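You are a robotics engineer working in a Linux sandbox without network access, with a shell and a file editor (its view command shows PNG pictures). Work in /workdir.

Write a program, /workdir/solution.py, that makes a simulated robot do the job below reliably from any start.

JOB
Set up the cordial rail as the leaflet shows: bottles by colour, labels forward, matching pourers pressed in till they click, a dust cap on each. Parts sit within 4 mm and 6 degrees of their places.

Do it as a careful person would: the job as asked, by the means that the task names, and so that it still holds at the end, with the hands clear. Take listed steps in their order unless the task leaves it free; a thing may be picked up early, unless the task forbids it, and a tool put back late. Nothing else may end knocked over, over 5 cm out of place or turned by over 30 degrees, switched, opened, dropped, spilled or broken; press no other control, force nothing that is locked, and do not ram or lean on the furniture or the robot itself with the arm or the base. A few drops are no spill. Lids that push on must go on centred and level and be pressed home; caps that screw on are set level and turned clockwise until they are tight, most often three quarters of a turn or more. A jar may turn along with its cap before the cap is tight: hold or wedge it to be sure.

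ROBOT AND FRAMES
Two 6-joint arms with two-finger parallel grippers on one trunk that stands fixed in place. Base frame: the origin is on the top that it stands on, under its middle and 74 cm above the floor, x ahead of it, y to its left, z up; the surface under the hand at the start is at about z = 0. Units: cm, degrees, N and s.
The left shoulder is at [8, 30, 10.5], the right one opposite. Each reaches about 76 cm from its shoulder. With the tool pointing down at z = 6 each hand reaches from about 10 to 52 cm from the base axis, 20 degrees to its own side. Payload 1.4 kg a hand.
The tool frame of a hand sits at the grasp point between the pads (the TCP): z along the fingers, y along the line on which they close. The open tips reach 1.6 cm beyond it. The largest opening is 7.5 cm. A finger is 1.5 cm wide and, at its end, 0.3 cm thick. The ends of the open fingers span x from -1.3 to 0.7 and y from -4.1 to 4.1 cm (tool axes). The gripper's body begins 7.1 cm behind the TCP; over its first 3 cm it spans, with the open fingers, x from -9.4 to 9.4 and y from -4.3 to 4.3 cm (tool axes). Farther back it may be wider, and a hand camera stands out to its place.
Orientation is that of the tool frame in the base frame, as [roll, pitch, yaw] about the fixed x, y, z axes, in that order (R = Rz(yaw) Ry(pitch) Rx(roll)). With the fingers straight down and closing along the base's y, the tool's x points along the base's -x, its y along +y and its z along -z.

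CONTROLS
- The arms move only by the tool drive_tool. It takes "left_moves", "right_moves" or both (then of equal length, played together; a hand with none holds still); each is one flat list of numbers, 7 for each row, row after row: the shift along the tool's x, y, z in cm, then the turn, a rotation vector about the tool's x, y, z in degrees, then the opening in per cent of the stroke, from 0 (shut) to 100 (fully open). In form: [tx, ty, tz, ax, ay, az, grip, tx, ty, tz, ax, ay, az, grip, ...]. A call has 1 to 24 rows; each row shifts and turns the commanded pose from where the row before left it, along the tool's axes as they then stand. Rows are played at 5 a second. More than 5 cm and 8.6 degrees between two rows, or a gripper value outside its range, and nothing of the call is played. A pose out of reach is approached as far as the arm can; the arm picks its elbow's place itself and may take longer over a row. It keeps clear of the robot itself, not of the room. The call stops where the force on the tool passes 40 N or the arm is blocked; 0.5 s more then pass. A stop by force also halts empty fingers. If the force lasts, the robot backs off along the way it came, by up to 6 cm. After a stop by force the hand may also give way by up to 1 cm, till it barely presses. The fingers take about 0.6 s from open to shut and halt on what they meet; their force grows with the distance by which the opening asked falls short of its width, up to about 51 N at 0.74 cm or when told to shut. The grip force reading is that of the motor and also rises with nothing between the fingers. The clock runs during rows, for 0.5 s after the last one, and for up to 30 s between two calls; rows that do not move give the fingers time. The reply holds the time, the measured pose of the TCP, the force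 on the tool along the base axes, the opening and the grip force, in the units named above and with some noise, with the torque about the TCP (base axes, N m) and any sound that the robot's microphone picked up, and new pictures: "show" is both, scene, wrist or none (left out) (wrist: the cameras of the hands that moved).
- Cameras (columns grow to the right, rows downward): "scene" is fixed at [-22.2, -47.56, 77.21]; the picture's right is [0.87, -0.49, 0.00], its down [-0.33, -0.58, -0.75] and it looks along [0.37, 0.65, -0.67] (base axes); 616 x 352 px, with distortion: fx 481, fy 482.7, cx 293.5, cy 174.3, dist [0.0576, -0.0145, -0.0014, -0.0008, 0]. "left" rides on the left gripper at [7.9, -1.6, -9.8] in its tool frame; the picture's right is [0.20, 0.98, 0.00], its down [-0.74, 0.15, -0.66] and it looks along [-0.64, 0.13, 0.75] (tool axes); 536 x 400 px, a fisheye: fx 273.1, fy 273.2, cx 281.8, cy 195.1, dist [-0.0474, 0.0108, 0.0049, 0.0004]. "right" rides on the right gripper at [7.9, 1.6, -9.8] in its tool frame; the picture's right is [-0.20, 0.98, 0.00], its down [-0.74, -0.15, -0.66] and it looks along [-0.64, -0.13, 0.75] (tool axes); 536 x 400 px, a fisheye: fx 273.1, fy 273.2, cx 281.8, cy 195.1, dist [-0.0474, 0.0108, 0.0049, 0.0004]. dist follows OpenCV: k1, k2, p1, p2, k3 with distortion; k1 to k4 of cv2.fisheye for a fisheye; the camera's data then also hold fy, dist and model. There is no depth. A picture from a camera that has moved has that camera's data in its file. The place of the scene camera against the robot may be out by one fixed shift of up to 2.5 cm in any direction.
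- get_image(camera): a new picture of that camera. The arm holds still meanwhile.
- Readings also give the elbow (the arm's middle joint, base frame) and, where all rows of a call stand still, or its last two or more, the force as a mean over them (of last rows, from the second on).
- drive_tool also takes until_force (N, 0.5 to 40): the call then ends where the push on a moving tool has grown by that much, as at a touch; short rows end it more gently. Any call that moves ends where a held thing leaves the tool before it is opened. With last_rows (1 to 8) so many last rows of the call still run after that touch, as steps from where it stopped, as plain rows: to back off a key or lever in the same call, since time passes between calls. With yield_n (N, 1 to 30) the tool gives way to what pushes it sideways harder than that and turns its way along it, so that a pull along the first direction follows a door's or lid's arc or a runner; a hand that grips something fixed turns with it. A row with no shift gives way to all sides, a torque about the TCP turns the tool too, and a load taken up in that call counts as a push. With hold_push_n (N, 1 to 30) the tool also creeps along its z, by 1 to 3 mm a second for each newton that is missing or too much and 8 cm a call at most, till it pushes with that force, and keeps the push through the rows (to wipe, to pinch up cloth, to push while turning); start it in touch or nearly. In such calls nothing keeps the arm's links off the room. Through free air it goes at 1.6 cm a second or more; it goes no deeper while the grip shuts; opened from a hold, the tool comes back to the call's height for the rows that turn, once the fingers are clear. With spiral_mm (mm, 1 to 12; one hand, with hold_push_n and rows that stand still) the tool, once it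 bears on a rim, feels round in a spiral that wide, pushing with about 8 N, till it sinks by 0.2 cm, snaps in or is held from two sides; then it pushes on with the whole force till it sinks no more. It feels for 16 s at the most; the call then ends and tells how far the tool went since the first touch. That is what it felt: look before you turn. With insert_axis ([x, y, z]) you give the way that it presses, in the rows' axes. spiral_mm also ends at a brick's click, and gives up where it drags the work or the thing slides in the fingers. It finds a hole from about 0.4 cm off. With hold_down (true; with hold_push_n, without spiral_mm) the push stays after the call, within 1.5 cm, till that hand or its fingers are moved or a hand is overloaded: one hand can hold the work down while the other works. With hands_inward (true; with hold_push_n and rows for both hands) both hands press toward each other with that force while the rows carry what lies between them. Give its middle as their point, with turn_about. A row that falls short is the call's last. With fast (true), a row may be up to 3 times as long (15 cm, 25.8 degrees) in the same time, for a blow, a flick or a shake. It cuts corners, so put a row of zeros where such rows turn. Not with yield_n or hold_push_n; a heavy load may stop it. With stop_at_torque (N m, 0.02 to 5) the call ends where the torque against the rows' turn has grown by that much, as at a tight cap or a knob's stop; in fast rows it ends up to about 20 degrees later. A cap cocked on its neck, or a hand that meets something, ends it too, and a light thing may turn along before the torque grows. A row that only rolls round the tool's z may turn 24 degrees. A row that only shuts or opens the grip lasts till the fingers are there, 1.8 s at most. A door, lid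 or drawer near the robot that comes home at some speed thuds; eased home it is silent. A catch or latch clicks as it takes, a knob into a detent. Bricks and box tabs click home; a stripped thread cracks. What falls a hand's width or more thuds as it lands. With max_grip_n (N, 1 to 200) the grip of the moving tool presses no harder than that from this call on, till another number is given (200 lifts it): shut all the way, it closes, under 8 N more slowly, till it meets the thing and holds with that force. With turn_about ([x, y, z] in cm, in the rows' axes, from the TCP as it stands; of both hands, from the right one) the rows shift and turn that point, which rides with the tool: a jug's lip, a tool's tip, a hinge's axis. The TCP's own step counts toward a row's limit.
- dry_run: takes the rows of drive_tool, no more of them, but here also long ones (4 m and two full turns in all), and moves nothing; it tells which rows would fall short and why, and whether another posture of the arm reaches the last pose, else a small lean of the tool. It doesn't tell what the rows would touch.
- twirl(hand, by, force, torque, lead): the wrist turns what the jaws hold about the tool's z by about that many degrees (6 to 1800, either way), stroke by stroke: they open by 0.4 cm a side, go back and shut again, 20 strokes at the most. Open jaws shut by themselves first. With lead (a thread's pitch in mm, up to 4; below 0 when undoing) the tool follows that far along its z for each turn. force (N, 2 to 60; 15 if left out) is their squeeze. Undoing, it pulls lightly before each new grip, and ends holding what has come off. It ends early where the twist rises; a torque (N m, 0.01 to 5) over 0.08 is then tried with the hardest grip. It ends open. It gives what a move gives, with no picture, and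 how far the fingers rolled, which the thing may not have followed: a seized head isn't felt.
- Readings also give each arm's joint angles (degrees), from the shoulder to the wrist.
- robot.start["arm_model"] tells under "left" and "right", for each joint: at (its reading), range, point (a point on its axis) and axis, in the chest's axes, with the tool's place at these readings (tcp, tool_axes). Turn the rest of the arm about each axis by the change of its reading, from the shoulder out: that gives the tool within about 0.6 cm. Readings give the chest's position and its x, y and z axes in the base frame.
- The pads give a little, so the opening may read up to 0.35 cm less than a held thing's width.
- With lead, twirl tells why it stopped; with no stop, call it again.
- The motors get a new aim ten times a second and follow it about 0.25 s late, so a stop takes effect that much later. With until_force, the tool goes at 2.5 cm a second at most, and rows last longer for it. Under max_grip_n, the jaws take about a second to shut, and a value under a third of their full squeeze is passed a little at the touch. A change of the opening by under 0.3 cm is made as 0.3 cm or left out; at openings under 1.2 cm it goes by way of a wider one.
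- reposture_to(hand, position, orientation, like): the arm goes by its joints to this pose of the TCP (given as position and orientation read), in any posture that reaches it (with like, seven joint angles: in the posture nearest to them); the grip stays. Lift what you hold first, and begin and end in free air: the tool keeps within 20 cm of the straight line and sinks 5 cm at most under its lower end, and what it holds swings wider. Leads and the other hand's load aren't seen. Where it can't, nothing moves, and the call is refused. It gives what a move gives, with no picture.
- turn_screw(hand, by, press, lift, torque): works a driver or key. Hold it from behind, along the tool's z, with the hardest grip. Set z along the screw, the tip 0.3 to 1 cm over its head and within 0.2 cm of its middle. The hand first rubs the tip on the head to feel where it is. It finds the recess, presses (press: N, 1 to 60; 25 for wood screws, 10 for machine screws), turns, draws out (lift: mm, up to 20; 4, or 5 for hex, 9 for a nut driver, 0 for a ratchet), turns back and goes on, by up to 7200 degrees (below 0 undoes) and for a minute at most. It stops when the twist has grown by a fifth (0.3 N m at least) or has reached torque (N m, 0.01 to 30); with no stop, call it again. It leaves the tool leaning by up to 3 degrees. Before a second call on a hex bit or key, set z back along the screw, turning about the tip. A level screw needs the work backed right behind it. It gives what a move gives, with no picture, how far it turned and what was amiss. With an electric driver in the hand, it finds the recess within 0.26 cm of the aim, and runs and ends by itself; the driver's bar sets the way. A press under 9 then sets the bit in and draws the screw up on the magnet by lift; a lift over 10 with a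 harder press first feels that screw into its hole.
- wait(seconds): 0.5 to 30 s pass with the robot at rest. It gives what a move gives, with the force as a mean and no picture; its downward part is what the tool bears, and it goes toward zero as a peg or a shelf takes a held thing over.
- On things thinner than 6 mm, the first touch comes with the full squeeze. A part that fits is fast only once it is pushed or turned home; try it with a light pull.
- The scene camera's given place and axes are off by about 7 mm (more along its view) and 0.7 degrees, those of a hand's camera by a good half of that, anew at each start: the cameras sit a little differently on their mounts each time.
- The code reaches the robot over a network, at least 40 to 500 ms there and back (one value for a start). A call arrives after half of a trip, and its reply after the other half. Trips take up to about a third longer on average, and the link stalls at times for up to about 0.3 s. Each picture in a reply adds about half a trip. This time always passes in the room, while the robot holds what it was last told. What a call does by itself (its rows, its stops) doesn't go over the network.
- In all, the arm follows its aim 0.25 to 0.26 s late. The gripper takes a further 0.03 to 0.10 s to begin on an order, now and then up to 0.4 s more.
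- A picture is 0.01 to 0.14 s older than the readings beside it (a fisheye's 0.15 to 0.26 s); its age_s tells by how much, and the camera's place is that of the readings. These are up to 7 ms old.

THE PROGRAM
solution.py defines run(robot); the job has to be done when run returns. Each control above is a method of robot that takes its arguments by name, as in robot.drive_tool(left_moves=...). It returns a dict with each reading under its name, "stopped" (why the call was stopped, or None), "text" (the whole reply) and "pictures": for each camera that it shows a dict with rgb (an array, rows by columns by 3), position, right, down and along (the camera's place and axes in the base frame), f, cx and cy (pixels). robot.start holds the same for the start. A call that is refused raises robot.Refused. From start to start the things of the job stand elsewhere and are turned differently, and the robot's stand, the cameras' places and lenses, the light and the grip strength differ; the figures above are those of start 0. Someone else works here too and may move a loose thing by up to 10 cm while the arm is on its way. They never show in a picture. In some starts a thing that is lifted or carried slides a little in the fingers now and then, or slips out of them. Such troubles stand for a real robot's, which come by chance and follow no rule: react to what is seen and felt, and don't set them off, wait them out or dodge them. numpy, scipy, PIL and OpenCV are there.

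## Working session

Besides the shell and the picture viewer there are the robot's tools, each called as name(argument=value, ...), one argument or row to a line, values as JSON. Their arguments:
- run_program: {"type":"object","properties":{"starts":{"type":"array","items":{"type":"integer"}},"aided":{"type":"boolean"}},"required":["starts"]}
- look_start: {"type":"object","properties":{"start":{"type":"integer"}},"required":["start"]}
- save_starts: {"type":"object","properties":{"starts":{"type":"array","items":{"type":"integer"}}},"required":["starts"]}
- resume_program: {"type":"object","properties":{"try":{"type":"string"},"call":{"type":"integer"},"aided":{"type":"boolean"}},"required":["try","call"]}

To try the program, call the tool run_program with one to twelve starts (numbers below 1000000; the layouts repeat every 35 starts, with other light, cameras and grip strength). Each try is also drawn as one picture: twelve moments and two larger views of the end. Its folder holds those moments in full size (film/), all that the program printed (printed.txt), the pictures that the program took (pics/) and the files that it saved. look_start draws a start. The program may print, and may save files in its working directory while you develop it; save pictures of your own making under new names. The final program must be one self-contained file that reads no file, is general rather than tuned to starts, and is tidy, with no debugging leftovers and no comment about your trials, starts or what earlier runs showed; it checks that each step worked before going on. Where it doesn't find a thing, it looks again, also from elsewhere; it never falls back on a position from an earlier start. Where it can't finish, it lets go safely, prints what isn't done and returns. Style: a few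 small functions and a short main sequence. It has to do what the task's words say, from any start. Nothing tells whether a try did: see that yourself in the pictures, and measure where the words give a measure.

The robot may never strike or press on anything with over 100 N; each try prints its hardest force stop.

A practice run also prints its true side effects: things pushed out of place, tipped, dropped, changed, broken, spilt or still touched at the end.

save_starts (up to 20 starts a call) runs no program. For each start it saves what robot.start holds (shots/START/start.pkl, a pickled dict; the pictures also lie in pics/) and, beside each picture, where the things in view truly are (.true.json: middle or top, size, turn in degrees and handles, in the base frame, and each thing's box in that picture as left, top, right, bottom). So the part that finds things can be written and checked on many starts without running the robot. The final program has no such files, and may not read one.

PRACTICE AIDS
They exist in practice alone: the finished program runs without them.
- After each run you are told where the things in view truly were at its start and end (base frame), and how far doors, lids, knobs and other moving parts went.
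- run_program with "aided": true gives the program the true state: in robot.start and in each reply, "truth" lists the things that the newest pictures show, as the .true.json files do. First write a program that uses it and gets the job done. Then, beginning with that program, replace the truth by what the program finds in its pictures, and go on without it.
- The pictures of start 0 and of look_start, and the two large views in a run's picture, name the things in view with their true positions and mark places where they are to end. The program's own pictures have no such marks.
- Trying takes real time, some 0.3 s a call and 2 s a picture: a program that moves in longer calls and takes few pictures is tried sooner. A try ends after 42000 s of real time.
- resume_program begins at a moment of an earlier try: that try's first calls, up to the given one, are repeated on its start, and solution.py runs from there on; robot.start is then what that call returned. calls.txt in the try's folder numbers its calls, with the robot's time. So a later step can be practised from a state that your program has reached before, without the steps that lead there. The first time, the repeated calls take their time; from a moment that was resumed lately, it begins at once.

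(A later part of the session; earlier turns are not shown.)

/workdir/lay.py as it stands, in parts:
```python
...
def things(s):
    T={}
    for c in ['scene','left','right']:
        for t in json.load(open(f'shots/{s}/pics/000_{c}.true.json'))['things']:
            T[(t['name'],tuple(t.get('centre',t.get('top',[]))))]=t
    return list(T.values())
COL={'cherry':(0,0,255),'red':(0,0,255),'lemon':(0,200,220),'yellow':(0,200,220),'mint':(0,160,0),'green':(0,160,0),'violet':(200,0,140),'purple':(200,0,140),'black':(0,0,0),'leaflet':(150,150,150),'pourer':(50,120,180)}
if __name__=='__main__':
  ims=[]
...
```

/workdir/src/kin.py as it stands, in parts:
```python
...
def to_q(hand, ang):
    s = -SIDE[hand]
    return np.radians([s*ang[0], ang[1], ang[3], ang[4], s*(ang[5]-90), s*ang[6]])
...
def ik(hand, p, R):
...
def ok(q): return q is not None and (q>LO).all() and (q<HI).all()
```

View /workdir/runs/003_start33/pics/000_scene.png

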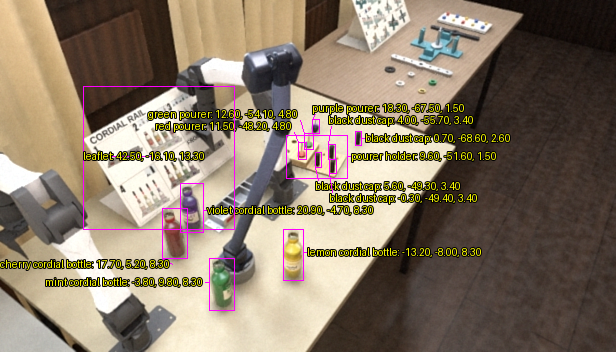

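```bash
cd /workdir; cat > src/ex_base.py <<'E'
import pickle, time
CAMP={'left':np.array([7.87,-1.45,-9.75]),'right':np.array([7.99,1.62,-9.74])}
CAMR={'left':np.array([[0.202,0.9794,0],[-0.7384,0.1523,-0.657],[-0.6435,0.1327,0.7539]]).T,'right':np.array([[-0.2037,0.979,0],[-0.7382,-0.1536,-0.657],[-0.6431,-0.1338,0.754]]).T}
def tool(yaw,pitch,roll=0):
    return rot('z',np.radians(yaw))@rot('y',np.radians(180-pitch))@rot('z',np.radians(roll))
class Ex:
    def __init__(s,robot):
        s.r=robot; s.last=robot.start; s.grip={'left':100,'right':100}; s.log=[]
        s.rec('start',robot.start)
    def rec(s,tag,r):
        s.log.append((tag,r))
    def pose(s,h):
        return np.array(s.last[h+'_position']),Rot.from_euler('xyz',s.last[h+'_orientation'],degrees=True).as_matrix()
    def q(s,h): return to_q(h,s.last[h+'_joint angles'])
    def play(s,h,poses,start=None,**kw):
        p,R=start or s.pose(h); rows=[]
        for p2,R2 in poses:
            rows.append([*(R.T@(p2-p)),*np.degrees(Rot.from_matrix(R.T@R2).as_rotvec()),s.grip[h]]); p,R=p2,R2
        for i in range(0,len(rows),24):
            s.last=s.r.drive_tool(**{h+'_moves':[float(v) for r in rows[i:i+24] for v in r]},**kw)
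            if s.last['stopped']: print('STOP',s.last['stopped']); break
        pm,Rm=s.pose(h)
        print(h,'t',s.last['time'],'err',(pm-p).round(2),np.degrees(Rot.from_matrix(R.T@Rm).as_rotvec()).round(1),'qerr',np.degrees(s.q(h)-ik(h,p,R)).round(1),'F',s.last[h+'_force'])
    def goq(s,h,q):
        q0=s.q(h); n=1
        while True:
            P=[fk(h,q0+(q-q0)*t) for t in np.linspace(0,1,n+1)]
            if all(np.linalg.norm(a[0]-b[0])<4 and Rot.from_matrix(a[1].T@b[1]).magnitude()<np.radians(7.5) for a,b in zip(P,P[1:])): break
            n+=1
        s.play(h,P[1:]+[P[-1]])
    def go(s,h,p,R):
        q=ik(h,np.array(p,float),R); assert ok(q),(p,None if q is None else np.degrees(q))
        s.goq(h,q)
    def snap(s,h,tag=''):
        r=s.r.get_image(camera=h); s.rec(tag,{**s.last,**r}); return r
    def save(s): pickle.dump(s.log,open('log.pkl','wb'))
E
cat > src/ex1.py <<'E'
def run(robot):
    e=Ex(robot)
    try:
        for i in range(3):
            e.play('left',[e.pose('left')]*2)
        print(e.last['text'])
        r=e.snap('left'); print(r.keys(), r['text'])
        e.go('left',[36,29,17],tool(0,10))
        e.go('left',[36,26,30],tool(-10,45))
        e.go('left',[45,10,28],tool(-20,25)); e.snap('left')
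        e.go('left',[44,4,22],tool(-10,25)); e.snap('left')
        e.go('left',[46,13,17],tool(-10,25)); e.snap('left')
        e.go('left',[42,3,11],tool(-10,25)); e.snap('left')
        e.go('left',[28,8,10],tool(-10,10)); e.snap('left')
        e.go('left',[30,20,14],tool(0,30)); e.snap('left')
        e.go('left',[30,22,30],tool(0,45)); e.snap('left')
        e.go('right',[36,-30,15],tool(0,0)); e.snap('right')
        e.go('right',[38,-38,8],tool(0,0)); e.snap('right')
        e.go('right',[44,-28,6],tool(0,0)); e.snap('right')
        e.go('right',[38,-20,12],tool(0,0)); e.snap('right')
        e.go('right',[36,-16,6],tool(0,0)); e.snap('right')
        e.go('right',[34,-18,14],tool(0,0))
        e.go('right',[29,-22,11],tool(0,10)); e.snap('right')
        e.go('right',[30,-15,17],tool(0,20))
        e.go('right',[46,-12,16],tool(10,25)); e.snap('right')
        e.go('right',[44,-14,8],tool(10,25)); e.snap('right')
        e.snap('scene')
    finally: e.save()
E
python3 - <<'E'
from lay import *
for s in (2,):
  for t in things(s): print(t)
E
```

```text
{'name': 'cherry cordial bottle', 'centre': [47.6, 41.9, 8.3], 'size': [5.2, 5.2, 16.5], 'yaw': 17.0, 'tilt': 0, 'foot_top_z': [0.0, 16.5]}
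{'name': 'black dust cap', 'centre': [23.9, -22.4, 3.4], 'size': [1.8, 1.8, 5.2], 'yaw': -92.0, 'tilt': 0, 'foot_top_z': [0.8, 6.0], 'box': [304, -105, 359, -61]}
{'name': 'lemon cordial bottle', 'centre': [22.6, 11.3, 8.3], 'size': [5.2, 5.2, 16.5], 'yaw': -112.0, 'tilt': 0, 'foot_top_z': [0.0, 16.5]}
{'name': 'black dust cap', 'centre': [43.7, -36.0, 2.6], 'size': [1.8, 1.8, 5.2], 'yaw': 9.0, 'tilt': 0, 'foot_top_z': [0.0, 5.2], 'box': [209, 158, 230, 203]}
{'name': 'mint cordial bottle', 'centre': [19.7, 35.7, 8.3], 'size': [5.2, 5.2, 16.5], 'yaw': -81.0, 'tilt': 0, 'foot_top_z': [0.0, 16.5]}
{'name': 'black dust cap', 'centre': [20.3, -21.8, 3.4], 'size': [1.8, 1.8, 5.2], 'yaw': -80.0, 'tilt': 0, 'foot_top_z': [0.8, 6.0], 'box': [308, -104, 317, -101]}
{'name': 'violet cordial bottle', 'centre': [34.2, 34.7, 8.3], 'size': [5.2, 5.2, 16.5], 'yaw': 32.0, 'tilt': 0, 'foot_top_z': [0.0, 16.5]}
{'name': 'black dust cap', 'centre': [20.3, -35.1, 2.6], 'size': [1.8, 1.8, 5.2], 'yaw': 85.0, 'tilt': 0, 'foot_top_z': [0.0, 5.2], 'box': [96, -94, 183, -33]}
{'name': 'red pourer', 'centre': [29.9, -22.6, 4.8], 'size': [2.9, 2.9, 7.6], 'yaw': -92.0, 'tilt': 0, 'foot_top_z': [1.0, 8.6], 'box': [318, -40, 380, 8]}
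{'name': 'yellow pourer', 'centre': [36.1, -16.6, 1.5], 'size': [2.9, 2.9, 7.6], 'yaw': -135.0, 'tilt': 90, 'foot_top_z': [0.0, 2.9], 'box': [386, 23, 453, 90]}
{'name': 'green pourer', 'centre': [32.7, -33.6, 1.5], 'size': [2.9, 2.9, 7.6], 'yaw': -12.0, 'tilt': 90, 'foot_top_z': [0.0, 2.9], 'box': [175, 3, 227, 100]}
{'name': 'purple pourer', 'centre': [42.1, -26.8, 1.5], 'size': [2.9, 2.9, 7.6], 'yaw': -18.0, 'tilt': 90, 'foot_top_z': [0.0, 2.9], 'box': [298, 95, 340, 175]}
{'name': 'pourer holder', 'centre': [27.3, -25.5, 1.5], 'size': [12.0, 22.0, 3.0], 'yaw': -92.0, 'tilt': 0, 'foot_top_z': [0.0, 3.0], 'box': [133, -99, 410, 122]}
{'name': 'leaflet', 'centre': [60.1, -1.5, 13.3], 'size': [42.0, 19.3, 26.5], 'yaw': -84.0, 'tilt': 0, 'foot_top_z': [0.0, 26.5], 'box': [326, 90, 578, 477]}
```

```bash
cd /workdir; python3 - <<'E'
s=open('src/ex1.py').read()
s=s.replace("[36,29,17],tool(0,10)","[42,28,19],tool(0,10)").replace("[36,26,30]","[44,26,30]")
s=s.replace("""        e.go('left',[42,3,11],tool(-10,25)); e.snap('left')
        e.go('left',[28,8,10],tool(-10,10)); e.snap('left')
        e.go('left',[30,20,14],tool(0,30)); e.snap('left')
        e.go('left',[30,22,30],tool(0,45)); e.snap('left')
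""","""        e.go('left',[46,3,11],tool(-10,25)); e.snap('left')
        e.go('left',[40,6,12],tool(-10,5)); e.snap('left')
        e.go('left',[44,20,25],tool(0,30))
        e.go('left',[31,33,23],tool(0,20)); e.snap('left')
""")
open('src/ex1.py','w').write(s)
E
cat src/kin.py src/ex_base.py src/ex1.py > solution.py
cat > chk.py <<'E'
import re,sys
exec(open('src/kin.py').read()); exec(open('src/ex_base.py').read())
for h,p,t in re.findall(r"go\('(\w+)',(\[.*?\]),(tool\(.*?\))",open(sys.argv[1]).read()):
    q=ik(h,np.array(eval(p),float),eval(t)); 
    if not ok(q): print('BAD',h,p,t,None if q is None else np.degrees(q).round())
E
python3 chk.py src/ex1.py
```

```text
BAD left [45,10,28] tool(-20,25) None
BAD left [44,4,22] tool(-10,25) None
```

run_program(
  starts=[2],
  aided=true,
)

```text
start 2: the program crashed; ended at 7 s after 6 calls; force stops 0; side effects: none; picture: runs/004_start2/film.png
truly, at the start (base frame, cm): cherry cordial bottle middle [47.6, 41.9, 8.3], turned 17.0 degrees; black dust cap middle [23.9, -22.4, 3.4], turned -92.0 degrees; lemon cordial bottle middle [22.6, 11.3, 8.3], turned -112.0 degrees; black dust cap middle [43.7, -36.0, 2.6], turned 9.0 degrees; mint cordial bottle middle [19.7, 35.7, 8.3], turned -81.0 degrees; black dust cap middle [20.3, -21.8, 3.4], turned -80.0 degrees; violet cordial bottle middle [34.2, 34.7, 8.3], turned 32.0 degrees; black dust cap middle [20.3, -35.1, 2.6], turned 85.0 degrees; red pourer middle [29.9, -22.6, 4.8], turned -92.0 degrees; yellow pourer middle [36.1, -16.6, 1.5], turned -135.0 degrees; green pourer middle [32.7, -33.6, 1.5], turned -12.0 degrees; purple pourer middle [42.1, -26.8, 1.5], turned -18.0 degrees; pourer holder middle [27.3, -25.5, 1.5], turned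 -92.0 degrees; leaflet middle [60.1, -1.5, 13.3], turned -84.0 degrees
truly, at the end (base frame, cm): cherry cordial bottle middle [47.6, 41.9, 8.3], turned 17.0 degrees; black dust cap middle [23.9, -22.4, 3.4], turned -92.0 degrees; lemon cordial bottle middle [22.6, 11.3, 8.3], turned -112.0 degrees; black dust cap middle [43.7, -36.0, 2.6], turned 9.0 degrees; mint cordial bottle middle [19.7, 35.7, 8.3], turned -81.0 degrees; black dust cap middle [20.3, -21.8, 3.4], turned -80.0 degrees; violet cordial bottle middle [34.2, 34.7, 8.3], turned 32.0 degrees; black dust cap middle [20.3, -35.1, 2.6], turned 85.0 degrees; red pourer middle [29.9, -22.6, 4.8], turned -92.0 degrees; yellow pourer middle [36.1, -16.6, 1.5], turned -135.0 degrees; green pourer middle [32.7, -33.6, 1.5], turned -12.0 degrees; purple pourer middle [42.1, -26.8, 1.5], turned -18.0 degrees; pourer holder middle [27.3, -25.5, 1.5], turned -92.0 degrees; leaflet middle [60.1, -1.5, 13.3], turned -84.0 degrees
left t 1.0 err [ 0.   -0.02  0.  ] [0. 0. 0.] qerr [-0.  -0.  -0.   0.1  0.  -0. ] F [-0.5, -0.3, -0.1]
left t 2.1 err [0. 0. 0.] [0. 0. 0.] qerr [ 0.  -0.  -0.   0.1  0.   0. ] F [-0.5, 0.7, 0.3]
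left t 3.2 err [0. 0. 0.] [0. 0. 0.] qerr [ 0.  -0.  -0.   0.1  0.   0. ] F [0.6, -0.3, 0.5]
time: 3.2
left_position: [39.6, 29.34, 11.0]
left_orientation: [-179.2, 0.0, -179.8]
left_force: [0.6, -0.3, 0.5]
left_mean force: [0.03, -0.26, 0.16]
left_ft_torque: [0.02, 0.02, 0.02]
left_finger_gap: 7.49
left_grasp_force: 0.0
left_joint angles: [0.6, 24.1, 0.0, 78.7, 77.2, 89.2, 0.8]
left_elbow: [18.8, 29.91, 34.58]
right_position: [39.7, -29.34, 12.29]
right_orientation: [179.4, -1.0, 179.9]
right_force: [-0.1, -1.0, 1.4]
right_mean force: [-0.19, 0.11, -0.32]
right_ft_torque: [0.02, -0.02, 0.02]
right_finger_gap: 7.49
right_grasp_force: 0.1
right_joint angles: [0.7, 25.5, 0.0, 73.9, 81.6, 89.4, 0.8]
right_elbow: [19.41, -29.77, 34.3]
left joints allow a turn about the tool's z of: [120.0, -120.0]
chest position: [0.0, 0.01, 10.51]
chest axes: [[1.0, 0.0, 0.0], [0.0, 1.0, 0.0], [0.0, 0.0, 1.0]]
dict_keys(['stopped', 'text', 'taken', 'truth', 'pictures']) taken
left t 4.9 err [ 0.19  0.17 -0.88] [0.6 1.1 0.1] qerr [ 0.6  0.9  0.8 -0.6  0.7  0.6] F [-0.7, 0.0, -1.4]
left t 6.8 err [-0.58  0.24  0.9 ] [-1.6 -0.3 -0.5] qerr [-0.5 -0.5 -1.8  1.9 -1.9 -0.8] F [1.4, 0.8, 2.8]
Traceback (most recent call last):
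  File "solution.py", line 73, in run
    e.go('left',[45,10,28],tool(-20,25)); e.snap('left')
    ~~~~^^^^^^^^^^^^^^^^^^^^^^^^^^^^^^^^
  File "solution.py", line 59, in go
    q=ik(h,np.array(p,float),R); assert ok(q),(p,None if q is None else np.degrees(q))
                                        ~~^^^
AssertionError: ([45, 10, 28], None)
```

```bash
cd /workdir; python3 - <<'E'
exec(open('src/kin.py').read()); exec(open('src/ex_base.py').read())
print('pitch: r-range at z=',[1.5,5,10,15,18,21,24,28,32,40])
for pitch in (-45,-30,-15,0,10,20,30,45,60,75,90):
    out=[]
    for z in (1.5,5,10,15,18,21,24,28,32,40):
        rs=[r for r in range(0,90) if ok(ik('left',np.array([6.+r,30,z]),tool(0,pitch)))]
        out.append(f'{rs[0]:2d}-{rs[-1]:2d}' if rs else '  -  ')
    print(f'{pitch:4d}',*out,sep='  ')
E
sed -i "s/\[45,10,28\],tool(-20,25)/[47,10,26],tool(-20,35)/; s/\[44,4,22\],tool(-10,25)/[47,2,20],tool(-25,33)/" src/ex1.py; python3 chk.py src/ex1.py;cat src/kin.py src/ex_base.py src/ex1.py > solution.py
```

```text
pitch: r-range at z= [1.5, 5, 10, 15, 18, 21, 24, 28, 32, 40]
 -45   0-21   0-17    -      -      -      -      -      -      -      -  
 -30   0-29   0-26   6-14    -      -      -      -      -      -      -  
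 -15   0-38   0-36   4-29    -      -      -      -      -      -      -  
   0   0-46   0-45   4-41  10-34  21-23    -      -      -      -      -  
  10   0-51   1-49   4-47   8-42  12-38  19-31    -      -      -      -  
  20   2-55   2-54   4-52   6-49   9-46  12-43  18-37    -      -      -  
  30   6-59   5-58   5-56   5-53   7-51   9-49  12-46  18-40    -      -  
  45  13-66  11-65   9-63   9-61   9-59   9-57   9-55  10-51  14-46    -  
  60  26-71  18-71  15-69  13-68  13-66  13-64  13-63  13-60  13-56  13-45
  75  33-75  31-75  22-74  19-73  17-72  15-71  15-69  15-67  15-64  15-56
  90  51-77  46-77  34-77  24-76  23-76  21-75  19-74  17-72  17-70  17-64
```

run_program(
  starts=[2],
  aided=true,
)

```text
start 2: the program ran to its end; ended at 38 s after 38 calls; force stops 0; side effects: none; picture: runs/005_start2/film.png
truly, at the start (base frame, cm): cherry cordial bottle middle [47.6, 41.9, 8.3], turned 17.0 degrees; black dust cap middle [23.9, -22.4, 3.4], turned -92.0 degrees; lemon cordial bottle middle [22.6, 11.3, 8.3], turned -112.0 degrees; black dust cap middle [43.7, -36.0, 2.6], turned 9.0 degrees; mint cordial bottle middle [19.7, 35.7, 8.3], turned -81.0 degrees; black dust cap middle [20.3, -21.8, 3.4], turned -80.0 degrees; violet cordial bottle middle [34.2, 34.7, 8.3], turned 32.0 degrees; black dust cap middle [20.3, -35.1, 2.6], turned 85.0 degrees; red pourer middle [29.9, -22.6, 4.8], turned -92.0 degrees; yellow pourer middle [36.1, -16.6, 1.5], turned -135.0 degrees; green pourer middle [32.7, -33.6, 1.5], turned -12.0 degrees; purple pourer middle [42.1, -26.8, 1.5], turned -18.0 degrees; pourer holder middle [27.3, -25.5, 1.5], turned -92.0 degrees; leaflet middle [60.1, -1.5, 13.3], turned -84.0 degrees
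truly, at the end (base frame, cm): cherry cordial bottle middle [47.6, 41.9, 8.3], turned 17.0 degrees; black dust cap middle [23.9, -22.4, 3.4], turned -92.0 degrees; lemon cordial bottle middle [22.6, 11.3, 8.3], turned -112.0 degrees; black dust cap middle [44.8, -32.9, 0.9], turned -21.0 degrees; mint cordial bottle middle [19.7, 35.7, 8.3], turned -81.0 degrees; black dust cap middle [20.3, -21.8, 3.4], turned -80.0 degrees; violet cordial bottle middle [34.2, 34.7, 8.3], turned 32.0 degrees; black dust cap middle [20.3, -35.1, 2.6], turned 85.0 degrees; red pourer middle [29.9, -22.6, 4.8], turned -92.0 degrees; yellow pourer middle [36.1, -16.6, 1.5], turned -135.0 degrees; green pourer middle [32.7, -33.6, 1.5], turned -12.0 degrees; purple pourer middle [42.1, -26.8, 1.5], turned -18.0 degrees; pourer holder middle [27.3, -25.5, 1.5], turned -92.0 degrees; leaflet middle [60.1, -1.5, 13.3], turned -84.0 degrees
19, 0.11, -0.32]
right_ft_torque: [0.02, -0.02, 0.02]
right_finger_gap: 7.49
right_grasp_force: 0.1
right_joint angles: [0.7, 25.5, 0.0, 73.9, 81.6, 89.4, 0.8]
right_elbow: [19.41, -29.77, 34.3]
left joints allow a turn about the tool's z of: [120.0, -120.0]
chest position: [0.0, 0.01, 10.51]
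chest axes: [[1.0, 0.0, 0.0], [0.0, 1.0, 0.0], [0.0, 0.0, 1.0]]
dict_keys(['stopped', 'text', 'taken', 'truth', 'pictures']) taken
left t 4.8 err [ 0.25  0.12 -0.74] [0.6 0.9 0.2] qerr [ 0.5  0.9  0.4 -0.5  0.7  0.6] F [-0.7, 0.0, -1.3]
left t 6.7 err [-0.52  0.28  0.74] [-1.7  0.1 -0.6] qerr [-0.5 -0.2 -1.9  2.1 -2.  -0.9] F [1.5, 0.8, 2.8]
left t 8.6 err [-0.29 -0.73  0.15] [ 1.4 -1.4  1.9] qerr [-0.8 -2.4  4.  -3.1  0.7  1.3] F [-2.5, 1.5, -3.6]
left t 10.3 err [-0.19  0.46  0.64] [ 0.1  0.5 -0.3] qerr [ 0.5  0.3 -2.4  2.5  0.6  0.1] F [-0.9, 0.3, 1.4]
left t 12.0 err [ 0.17 -0.38 -1.08] [-0.5  1.2  0.5] qerr [-0.5  1.7 -0.2 -0.1 -0.4 -0.2] F [2.0, -0.9, 1.6]
left t 13.8 err [-0.39  0.36  0.38] [ 0.2  0.4 -0. ] qerr [ 0.2 -1.1  0.8  0.6  0.4  0.1] F [-2.6, 2.4, -0.4]
left t 15.5 err [ 0.83 -0.35  0.33] [-0.4 -3.2 -0.3] qerr [-0.4 -0.6  0.  -2.1 -1.7 -0.6] F [-4.1, 2.4, -1.8]
left t 17.7 err [-0.21 -0.25 -0.65] [ 0.2  2.3 -1.2] qerr [ 0.1  1.4 -1.1  1.8  0.8 -1.5] F [1.9, 0.1, 2.4]
left t 19.8 err [0.72 0.43 0.3 ] [-1.3 -1.4  0.2] qerr [ 0.   0.4 -0.8 -1.1 -1.2  0. ] F [1.3, -1.0, 1.9]
right t 21.3 err [ 0.55  0.24 -0.04] [-0.5 -0.5  0.3] qerr [ 0.1  0.8 -1.1 -0.2 -0.5  0.4] F [2.7, 1.4, 1.7]
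right t 23.1 err [-0.54 -0.01  0.86] [ 0.4 -0.3  0.4] qerr [-0.1 -1.8  0.4  0.9  0.4  0.4] F [0.5, 0.6, 0.1]
right t 25.0 err [-0.51 -0.47 -0.52] [ 0.3  0.4 -1.4] qerr [-0.3 -0.7  2.5 -1.3  0.3 -1.7] F [-3.5, -0.2, -1.3]
right t 26.9 err [ 1.07  0.06 -0.7 ] [-0.   0.1  0.3] qerr [-0.4  2.6 -2.2 -0.3 -0.  -0.1] F [2.5, 0.5, 1.6]
right t 28.5 err [-0.7  -0.09  0.06] [ 0.5  1.6 -0. ] qerr [ 0.3  0.1  0.1  1.6 -0.1  0.3] F [3.1, 0.9, 0.2]
right t 30.2 err [-0.16  0.53 -0.48] [-0.2 -0.5  0.6] qerr [ 0.9 -0.5  1.6 -1.6 -0.1  1.5] F [-1.1, 0.6, -1.5]
right t 31.5 err [-0.23  0.04  0.71] [-0.6  0.9  0.1] qerr [-0.3  0.1 -1.8  2.3 -0.9 -0.2] F [1.1, 2.3, -0.2]
right t 33.3 err [ 0.23 -0.34 -0.65] [-0.2 -0.5 -0.9] qerr [-0.6 -0.7  2.2 -2.2 -0.2 -1.6] F [0.3, -1.7, -1.9]
right t 35.2 err [-0.43 -0.28  0.92] [ 1.1 -0.8  1. ] qerr [ 0.3 -1.5  0.2  0.8  1.4  1.2] F [-3.8, -0.9, -2.0]
right t 36.9 err [ 0.2   0.27 -0.66] [ 0.4  1.4 -0.2] qerr [ 0.3  2.  -1.7  1.1  0.2  0.2] F [2.3, 2.8, 0.4]
```

```bash
cd /workdir; ls runs/005_start2 runs/005_start2/pics | head -60; head -20 runs/005_start2/calls.txt | cut -c1-300; cat > mont.py <<'E'
import sys,pickle,cv2,numpy as np
def pics(run):
    L=pickle.load(open(f'{run}/log.pkl','rb'))
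    return [(tag,c,p,r) for tag,r in L[1:] for c,p in r.get('pictures',{}).items()]
def montage(ims,cols,name='tmp/m.png'):
    h=max(i.shape[0] for i in ims); w=max(i.shape[1] for i in ims)
    ims=[np.pad(i,((0,h-i.shape[0]),(0,w-i.shape[1]),(0,0))) for i in ims]
    while len(ims)%cols: ims.append(ims[0]*0)
    cv2.imwrite(name,np.vstack([np.hstack(ims[i:i+cols]) for i in range(0,len(ims),cols)]))
if __name__=='__main__':
    P=pics(sys.argv[1]); k=float(sys.argv[2]); cols=int(sys.argv[3]); idx=[int(a) for a in sys.argv[4:]] or range(len(P))
    ims=[]
    for i in idx:
        im=P[i][2]['rgb'][:,:,::-1]
        if P[i][1]!='scene': im=im[::-1,::-1]
        im=cv2.resize(im,None,fx=k,fy=k,interpolation=cv2.INTER_CUBIC); cv2.putText(im,f'{i} {P[i][0]}',(5,20),0,.7,(0,255,0),2); ims.append(im)
    montage(ims,cols)
E
python3 mont.py runs/005_start2 0.9 4
```

```text
runs/005_start2:
calls.txt
film
film.png
log.pkl
pics
printed.txt
solution.py

runs/005_start2/pics:
000_left.json
000_left.png
000_right.json
000_right.png
000_scene.json
000_scene.png
004_left.json
004_left.png
009_left.json
009_left.png
011_left.json
011_left.png
014_left.json
014_left.png
016_left.json
016_left.png
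018_left.json
018_left.png
022_left.json
022_left.png
024_right.json
024_right.png
027_right.json
027_right.png
029_right.json
029_right.png
031_right.json
031_right.png
034_right.json
034_right.png
037_right.json
037_right.png
041_right.json
041_right.png
043_right.json
043_right.png
044_scene.json
044_scene.png
1 1.0 s drive_tool
2 2.1 s drive_tool
3 3.1 s drive_tool
4 3.3 s get_image
5 4.8 s drive_tool
6 6.7 s drive_tool
7 8.6 s drive_tool
8 8.8 s get_image
9 10.3 s drive_tool
10 10.5 s get_image
11 12.0 s drive_tool
12 12.2 s get_image
13 13.8 s drive_tool
14 13.9 s get_image
15 15.5 s drive_tool
16 15.8 s get_image
17 17.7 s drive_tool
18 19.8 s drive_tool
19 20.0 s get_image
20 21.3 s drive_tool
```

View /workdir/tmp/m.png

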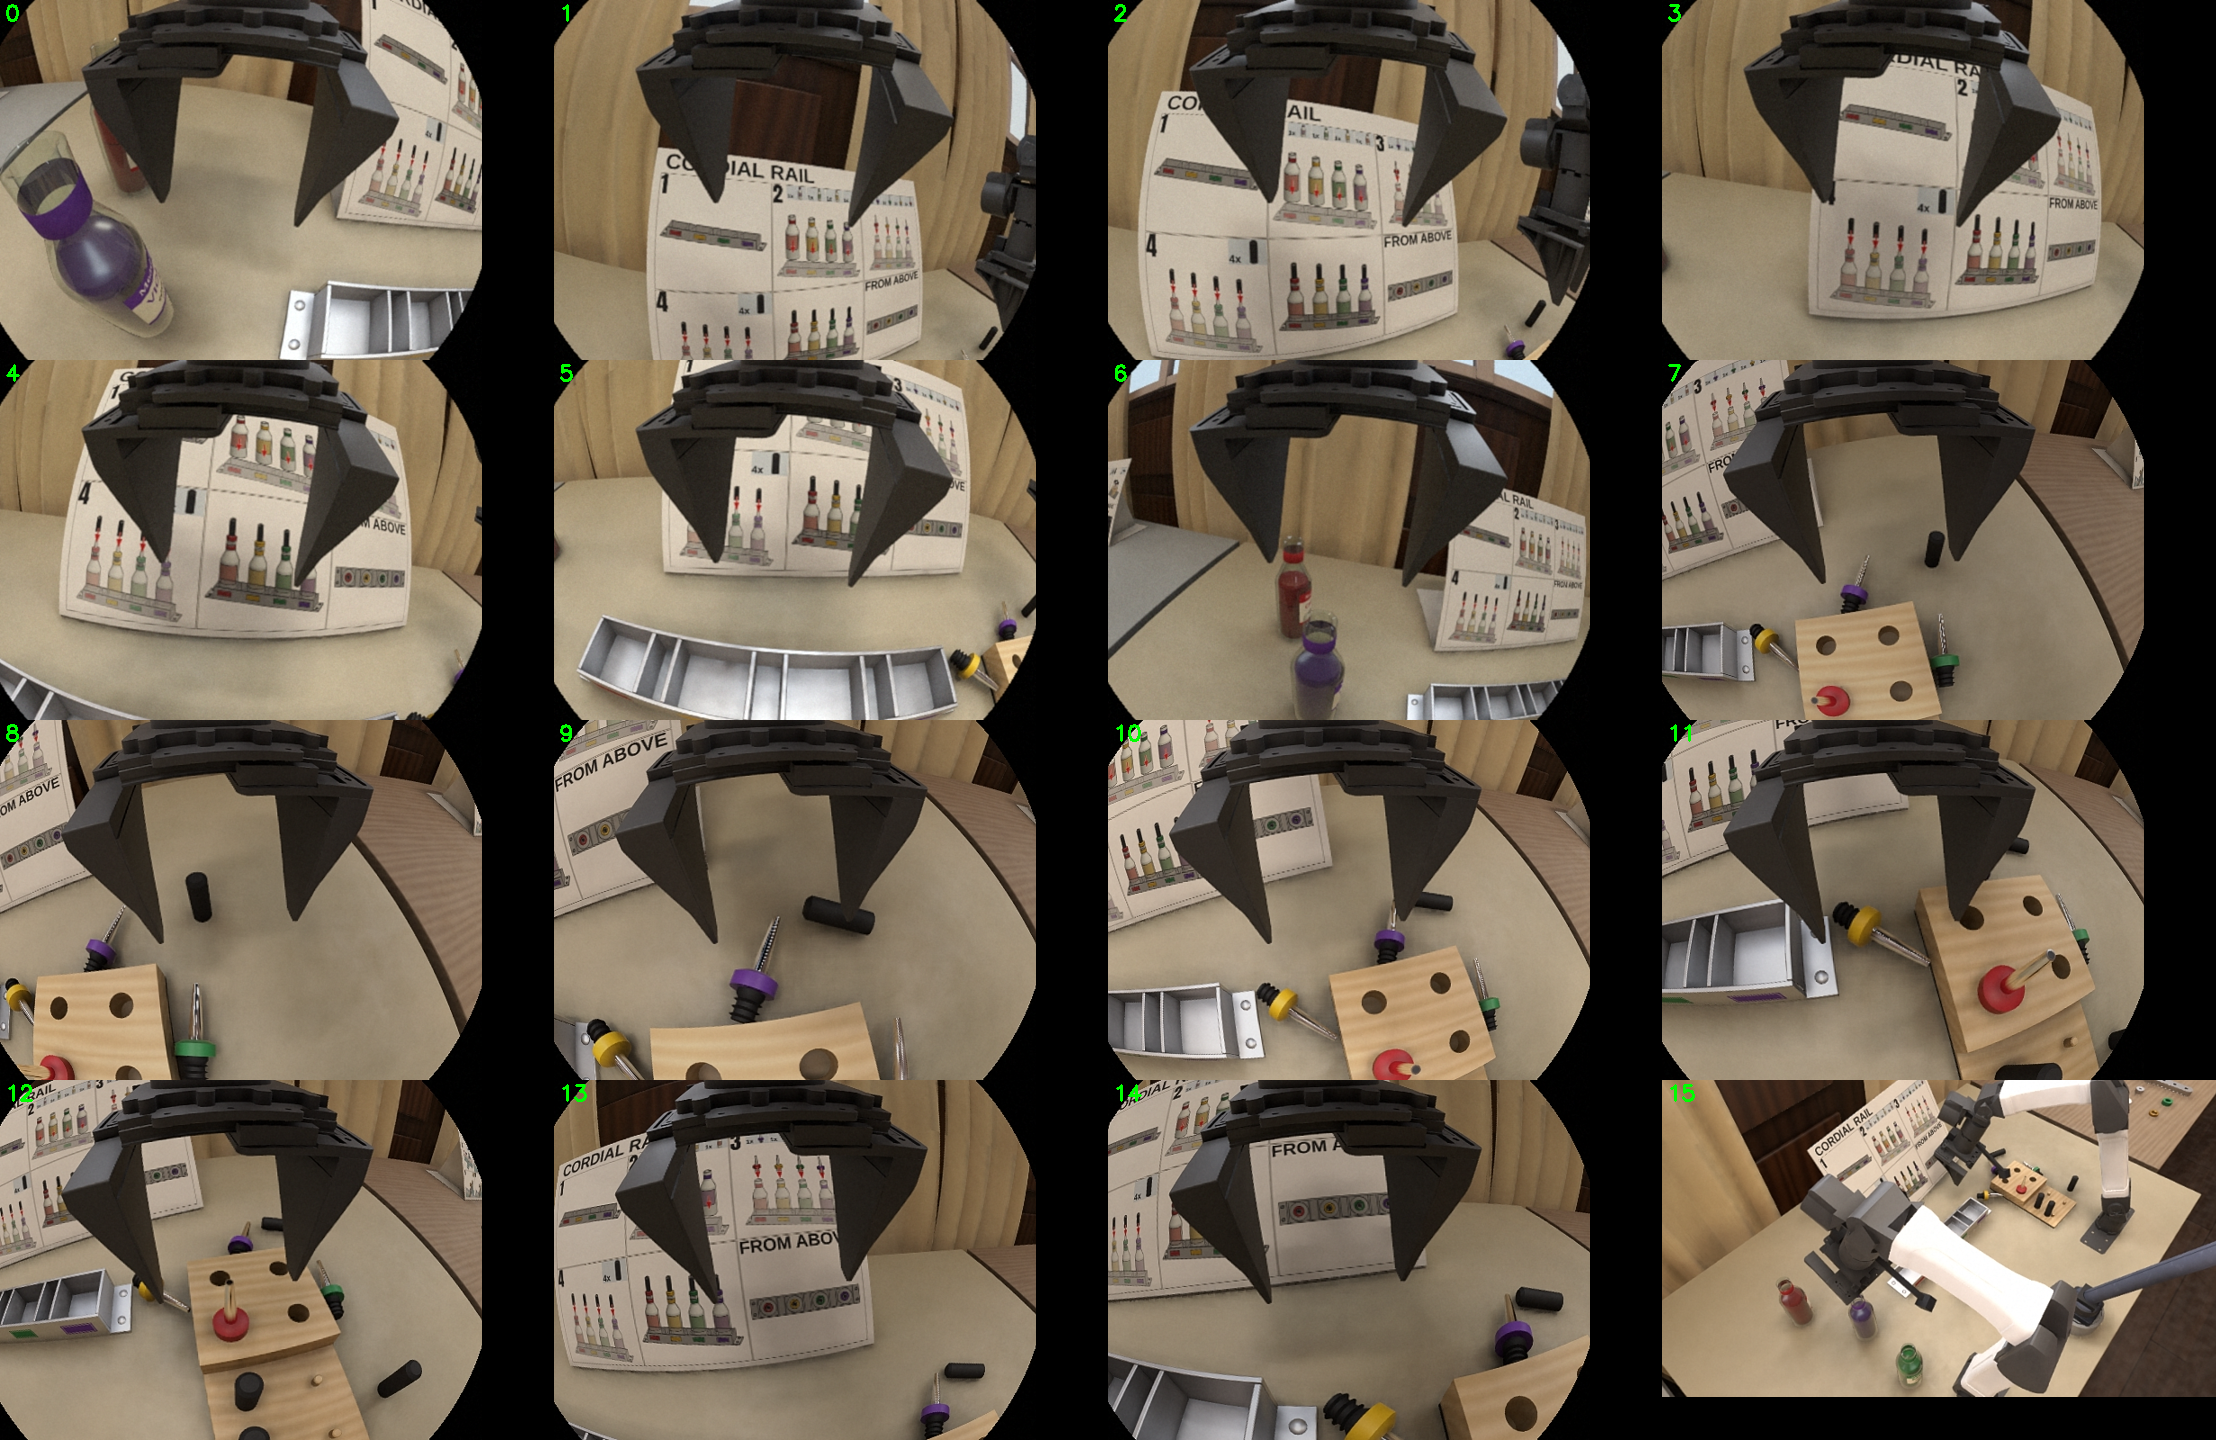

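```bash
cd /workdir; python3 - <<'E'
from mont import *
P=pics('runs/005_start2')
def crop(i,x,y,w,h,k):
    im=P[i][2]['rgb'][::-1,::-1,::-1][y:y+h,x:x+w]
    im=(255*(im/255.)**.7).astype(np.uint8)
    return cv2.resize(im,None,fx=k,fy=k,interpolation=cv2.INTER_CUBIC)
montage([crop(9,175,180,200,165,3.2),crop(11,170,170,266,220,2.4),crop(0,0,130,300,250,2.1),crop(2,130,120,200,165,3.2),crop(13,130,170,266,220,2.4),crop(8,130,150,160,132,4)],3)
E
```

```text
(no output)
```

View /workdir/tmp/m.png

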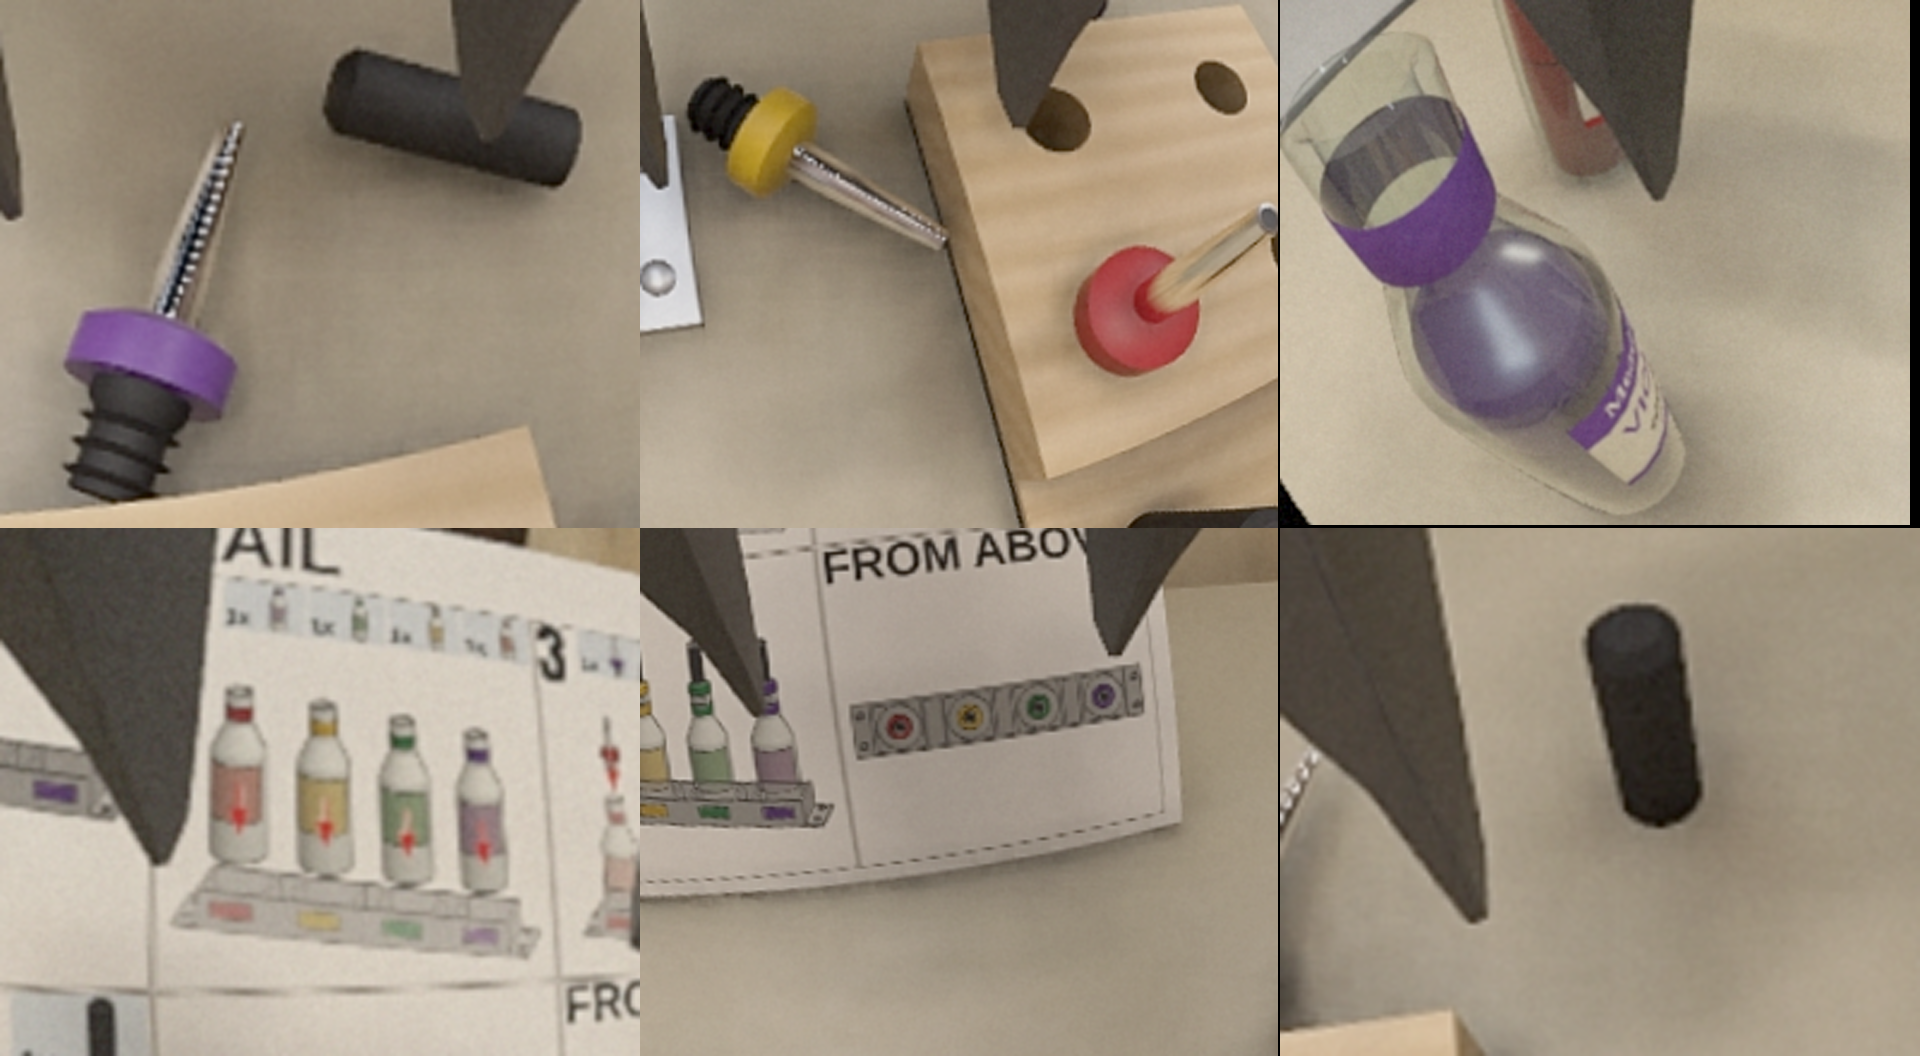

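```bash
cd /workdir; cat > tools.py <<'E'
import pickle,json,cv2,numpy as np
from scipy.spatial.transform import Rotation as Rot
from scipy.optimize import least_squares
np.set_printoptions(precision=2,suppress=True,linewidth=200)
from mont import pics,montage
from lay import things
def camRT(c): return np.c_[c['right'],c['down'],c['along']],np.array(c['position'])
def projc(c,X):
    k=c['dist']
    if c['model']=='fisheye':
        r=np.hypot(X[...,0],X[...,1])+1e-12; t=np.arctan2(r,X[...,2]); t2=t*t
        s=t*(1+t2*(k[0]+t2*(k[1]+t2*(k[2]+t2*k[3]))))/r
        return np.stack([c['f']*X[...,0]*s+c['cx'],c['fy']*X[...,1]*s+c['cy']],-1)
    x,y=X[...,0]/X[...,2],X[...,1]/X[...,2]; r=x*x+y*y; s=1+k[0]*r+k[1]*r*r
    return np.stack([c['f']*(x*s+2*k[2]*x*y+k[3]*(r+2*x*x))+c['cx'],c['fy']*(y*s+k[2]*(r+2*y*y)+2*k[3]*x*y)+c['cy']],-1)
E
python3 - <<'E'
from tools import *
P=pics('runs/005_start2')
for i in (0,6,7,12,15):
    tag,h,c,r=P[i]; R,p=camRT(c)
    print(i,type(r['truth']), r['truth'].keys() if isinstance(r['truth'],dict) else '')
    T=r['truth']
    for t in T:
        if 'box' not in t and i>0: continue
        if i==0: print(t); continue
        if t['tilt']: continue
        C=np.array([[a,b,d] for a in(-.5,.5) for b in(-.5,.5) for d in(-.5,.5)])*t['size']@Rot.from_euler('z',t['yaw'],degrees=True).as_matrix().T+t['centre']
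        u=projc(c,(C-p)@R); print('  ',t['name'],t['box'],u.min(0),u.max(0))
E
```

```text
0 <class 'list'> 
{'name': 'cherry cordial bottle', 'centre': [47.6, 41.9, 8.3], 'size': [5.2, 5.2, 16.5], 'yaw': 17.0, 'tilt': 0, 'foot_top_z': [0.0, 16.5]}
{'name': 'black dust cap', 'centre': [23.9, -22.4, 3.4], 'size': [1.8, 1.8, 5.2], 'yaw': -92.0, 'tilt': 0, 'foot_top_z': [0.8, 6.0]}
{'name': 'lemon cordial bottle', 'centre': [22.6, 11.3, 8.3], 'size': [5.2, 5.2, 16.5], 'yaw': -112.0, 'tilt': 0, 'foot_top_z': [0.0, 16.5]}
{'name': 'black dust cap', 'centre': [43.7, -36.0, 2.6], 'size': [1.8, 1.8, 5.2], 'yaw': 9.0, 'tilt': 0, 'foot_top_z': [0.0, 5.2]}
{'name': 'mint cordial bottle', 'centre': [19.7, 35.7, 8.3], 'size': [5.2, 5.2, 16.5], 'yaw': -81.0, 'tilt': 0, 'foot_top_z': [0.0, 16.5]}
{'name': 'black dust cap', 'centre': [20.3, -21.8, 3.4], 'size': [1.8, 1.8, 5.2], 'yaw': -80.0, 'tilt': 0, 'foot_top_z': [0.8, 6.0]}
{'name': 'violet cordial bottle', 'centre': [34.2, 34.7, 8.3], 'size': [5.2, 5.2, 16.5], 'yaw': 32.0, 'tilt': 0, 'foot_top_z': [0.0, 16.5]}
{'name': 'black dust cap', 'centre': [20.3, -35.1, 2.6], 'size': [1.8, 1.8, 5.2], 'yaw': 85.0, 'tilt': 0, 'foot_top_z': [0.0, 5.2]}
{'name': 'red pourer', 'centre': [29.9, -22.6, 4.8], 'size': [2.9, 2.9, 7.6], 'yaw': -92.0, 'tilt': 0, 'foot_top_z': [1.0, 8.6]}
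{'name': 'yellow pourer', 'centre': [36.1, -16.6, 1.5], 'size': [2.9, 2.9, 7.6], 'yaw': -135.0, 'tilt': 90, 'foot_top_z': [0.0, 2.9]}
{'name': 'green pourer', 'centre': [32.7, -33.6, 1.5], 'size': [2.9, 2.9, 7.6], 'yaw': -12.0, 'tilt': 90, 'foot_top_z': [0.0, 2.9]}
{'name': 'purple pourer', 'centre': [42.1, -26.8, 1.5], 'size': [2.9, 2.9, 7.6], 'yaw': -18.0, 'tilt': 90, 'foot_top_z': [0.0, 2.9]}
{'name': 'pourer holder', 'centre': [27.3, -25.5, 1.5], 'size': [12.0, 22.0, 3.0], 'yaw': -92.0, 'tilt': 0, 'foot_top_z': [0.0, 3.0]}
{'name': 'leaflet', 'centre': [60.1, -1.5, 13.3], 'size': [42.0, 19.3, 26.5], 'yaw': -84.0, 'tilt': 0, 'foot_top_z': [0.0, 26.5]}
6 <class 'list'> 
7 <class 'list'> 
12 <class 'list'> 
15 <class 'list'> 
```

```bash
cd /workdir; python3 - <<'E'
from tools import *
for s in (2,4):
  d=pickle.load(open(f'shots/{s}/start.pkl','rb'))
  for h in ('right','scene'):
    c=d['pictures'][h]; R,p=camRT(c); print(s,h)
    for t in json.load(open(f'shots/{s}/pics/000_{h}.true.json'))['things']:
        if 'box' not in t or t['tilt']: continue
        C=np.array([[a,b,d] for a in(-.5,.5) for b in(-.5,.5) for d in(-.5,.5)])*t['size']@Rot.from_euler('z',t['yaw'],degrees=True).as_matrix().T+t['centre']
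        u=projc(c,(C-p)@R); print('  ',t['name'],t['box'],u.min(0).round(),u.max(0).round())
P=pics('runs/005_start2'); ims=[]
for i in (0,5,6,7,11,12):
    tag,h,c,r=P[i]; R,p=camRT(c); im=c['rgb'][:,:,::-1].copy()
    for t in r['truth']:
        if t['tilt']: 
            u=projc(c,(t['centre']-p)@R); cv2.circle(im,tuple(u.round().astype(int)),2,(255,0,0),-1); continue
        C=np.array([[a,b,d] for a in(-.5,.5) for b in(-.5,.5) for d in(-.5,.5)])*t['size']@Rot.from_euler('z',t['yaw'],degrees=True).as_matrix().T+t['centre']
        for a in range(8):
            for b in (1,2,4):
                if not a&b:
                    X=(np.linspace(C[a],C[a|b],20)-p)@R
                    if X[:,2].min()>-2: cv2.polylines(im,[projc(c,X).round().astype(np.int32)],False,(255,255,0),1)
    ims.append(im[::-1,::-1])
montage(ims,3)
E
```

```text
2 right
   black dust cap [304, -105, 359, -61] [ 317. -130.] [365. -81.]
   black dust cap [209, 158, 230, 203] [197. 142.] [235. 197.]
   black dust cap [308, -104, 317, -101] [ 313. -178.] [ 364. -117.]
   black dust cap [96, -94, 183, -33] [ 114. -118.] [170. -71.]
   red pourer [318, -40, 380, 8] [322. -64.] [409.  -6.]
   pourer holder [133, -99, 410, 122] [ 184. -182.] [400. 100.]
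   leaflet [326, 90, 578, 477] [358. 137.] [711. 464.]
2 scene
   cherry cordial bottle [126, 219, 170, 274] [117. 205.] [178. 274.]
   black dust cap [413, 125, 425, 143] [411. 120.] [426. 141.]
   lemon cordial bottle [342, 188, 358, 236] [325. 174.] [368. 244.]
   black dust cap [378, 64, 388, 82] [377.  60.] [389.  81.]
   mint cordial bottle [259, 292, 290, 343] [252. 272.] [296. 343.]
   black dust cap [424, 133, 438, 152] [423. 128.] [438. 150.]
   violet cordial bottle [207, 235, 240, 290] [200. 222.] [244. 287.]
   black dust cap [449, 106, 463, 124] [448. 101.] [464. 122.]
   red pourer [393, 107, 406, 127] [389.  98.] [411. 131.]
   pourer holder [364, 89, 462, 165] [364.  86.] [463. 162.]
   leaflet [160, -12, 330, 151] [148. -25.] [338. 187.]
4 right
   black dust cap [209, -105, 262, -68] [204. -92.] [251. -45.]
   black dust cap [57, -51, 66, -45] [ 22. -36.] [ 77. -10.]
   black dust cap [118, -81, 136, -72] [ 75. -80.] [142. -40.]
   red pourer [228, -32, 281, 13] [203. -21.] [276.  46.]
   pourer holder [44, -105, 317, 142] [  94. -157.] [315. 142.]
   leaflet [295, 150, 581, 453] [314. 161.] [671. 489.]
4 scene
   cherry cordial bottle [228, 49, 247, 96] [218.  53.] [245. 104.]
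   black dust cap [327, 226, 335, 242] [319. 229.] [330. 247.]
   lemon cordial bottle [183, 124, 209, 170] [174. 127.] [205. 178.]
   black dust cap [354, 285, 364, 300] [345. 288.] [357. 305.]
   mint cordial bottle [186, 55, 208, 100] [176.  58.] [207. 110.]
   black dust cap [304, 230, 312, 245] [297. 233.] [306. 251.]
   violet cordial bottle [256, 77, 274, 122] [247.  80.] [271. 131.]
   black dust cap [338, 258, 348, 273] [330. 260.] [341. 278.]
   red pourer [343, 211, 353, 227] [333. 210.] [351. 237.]
   pourer holder [301, 199, 396, 284] [295. 204.] [387. 287.]
   leaflet [307, 25, 452, 192] [301.  32.] [452. 198.]
```

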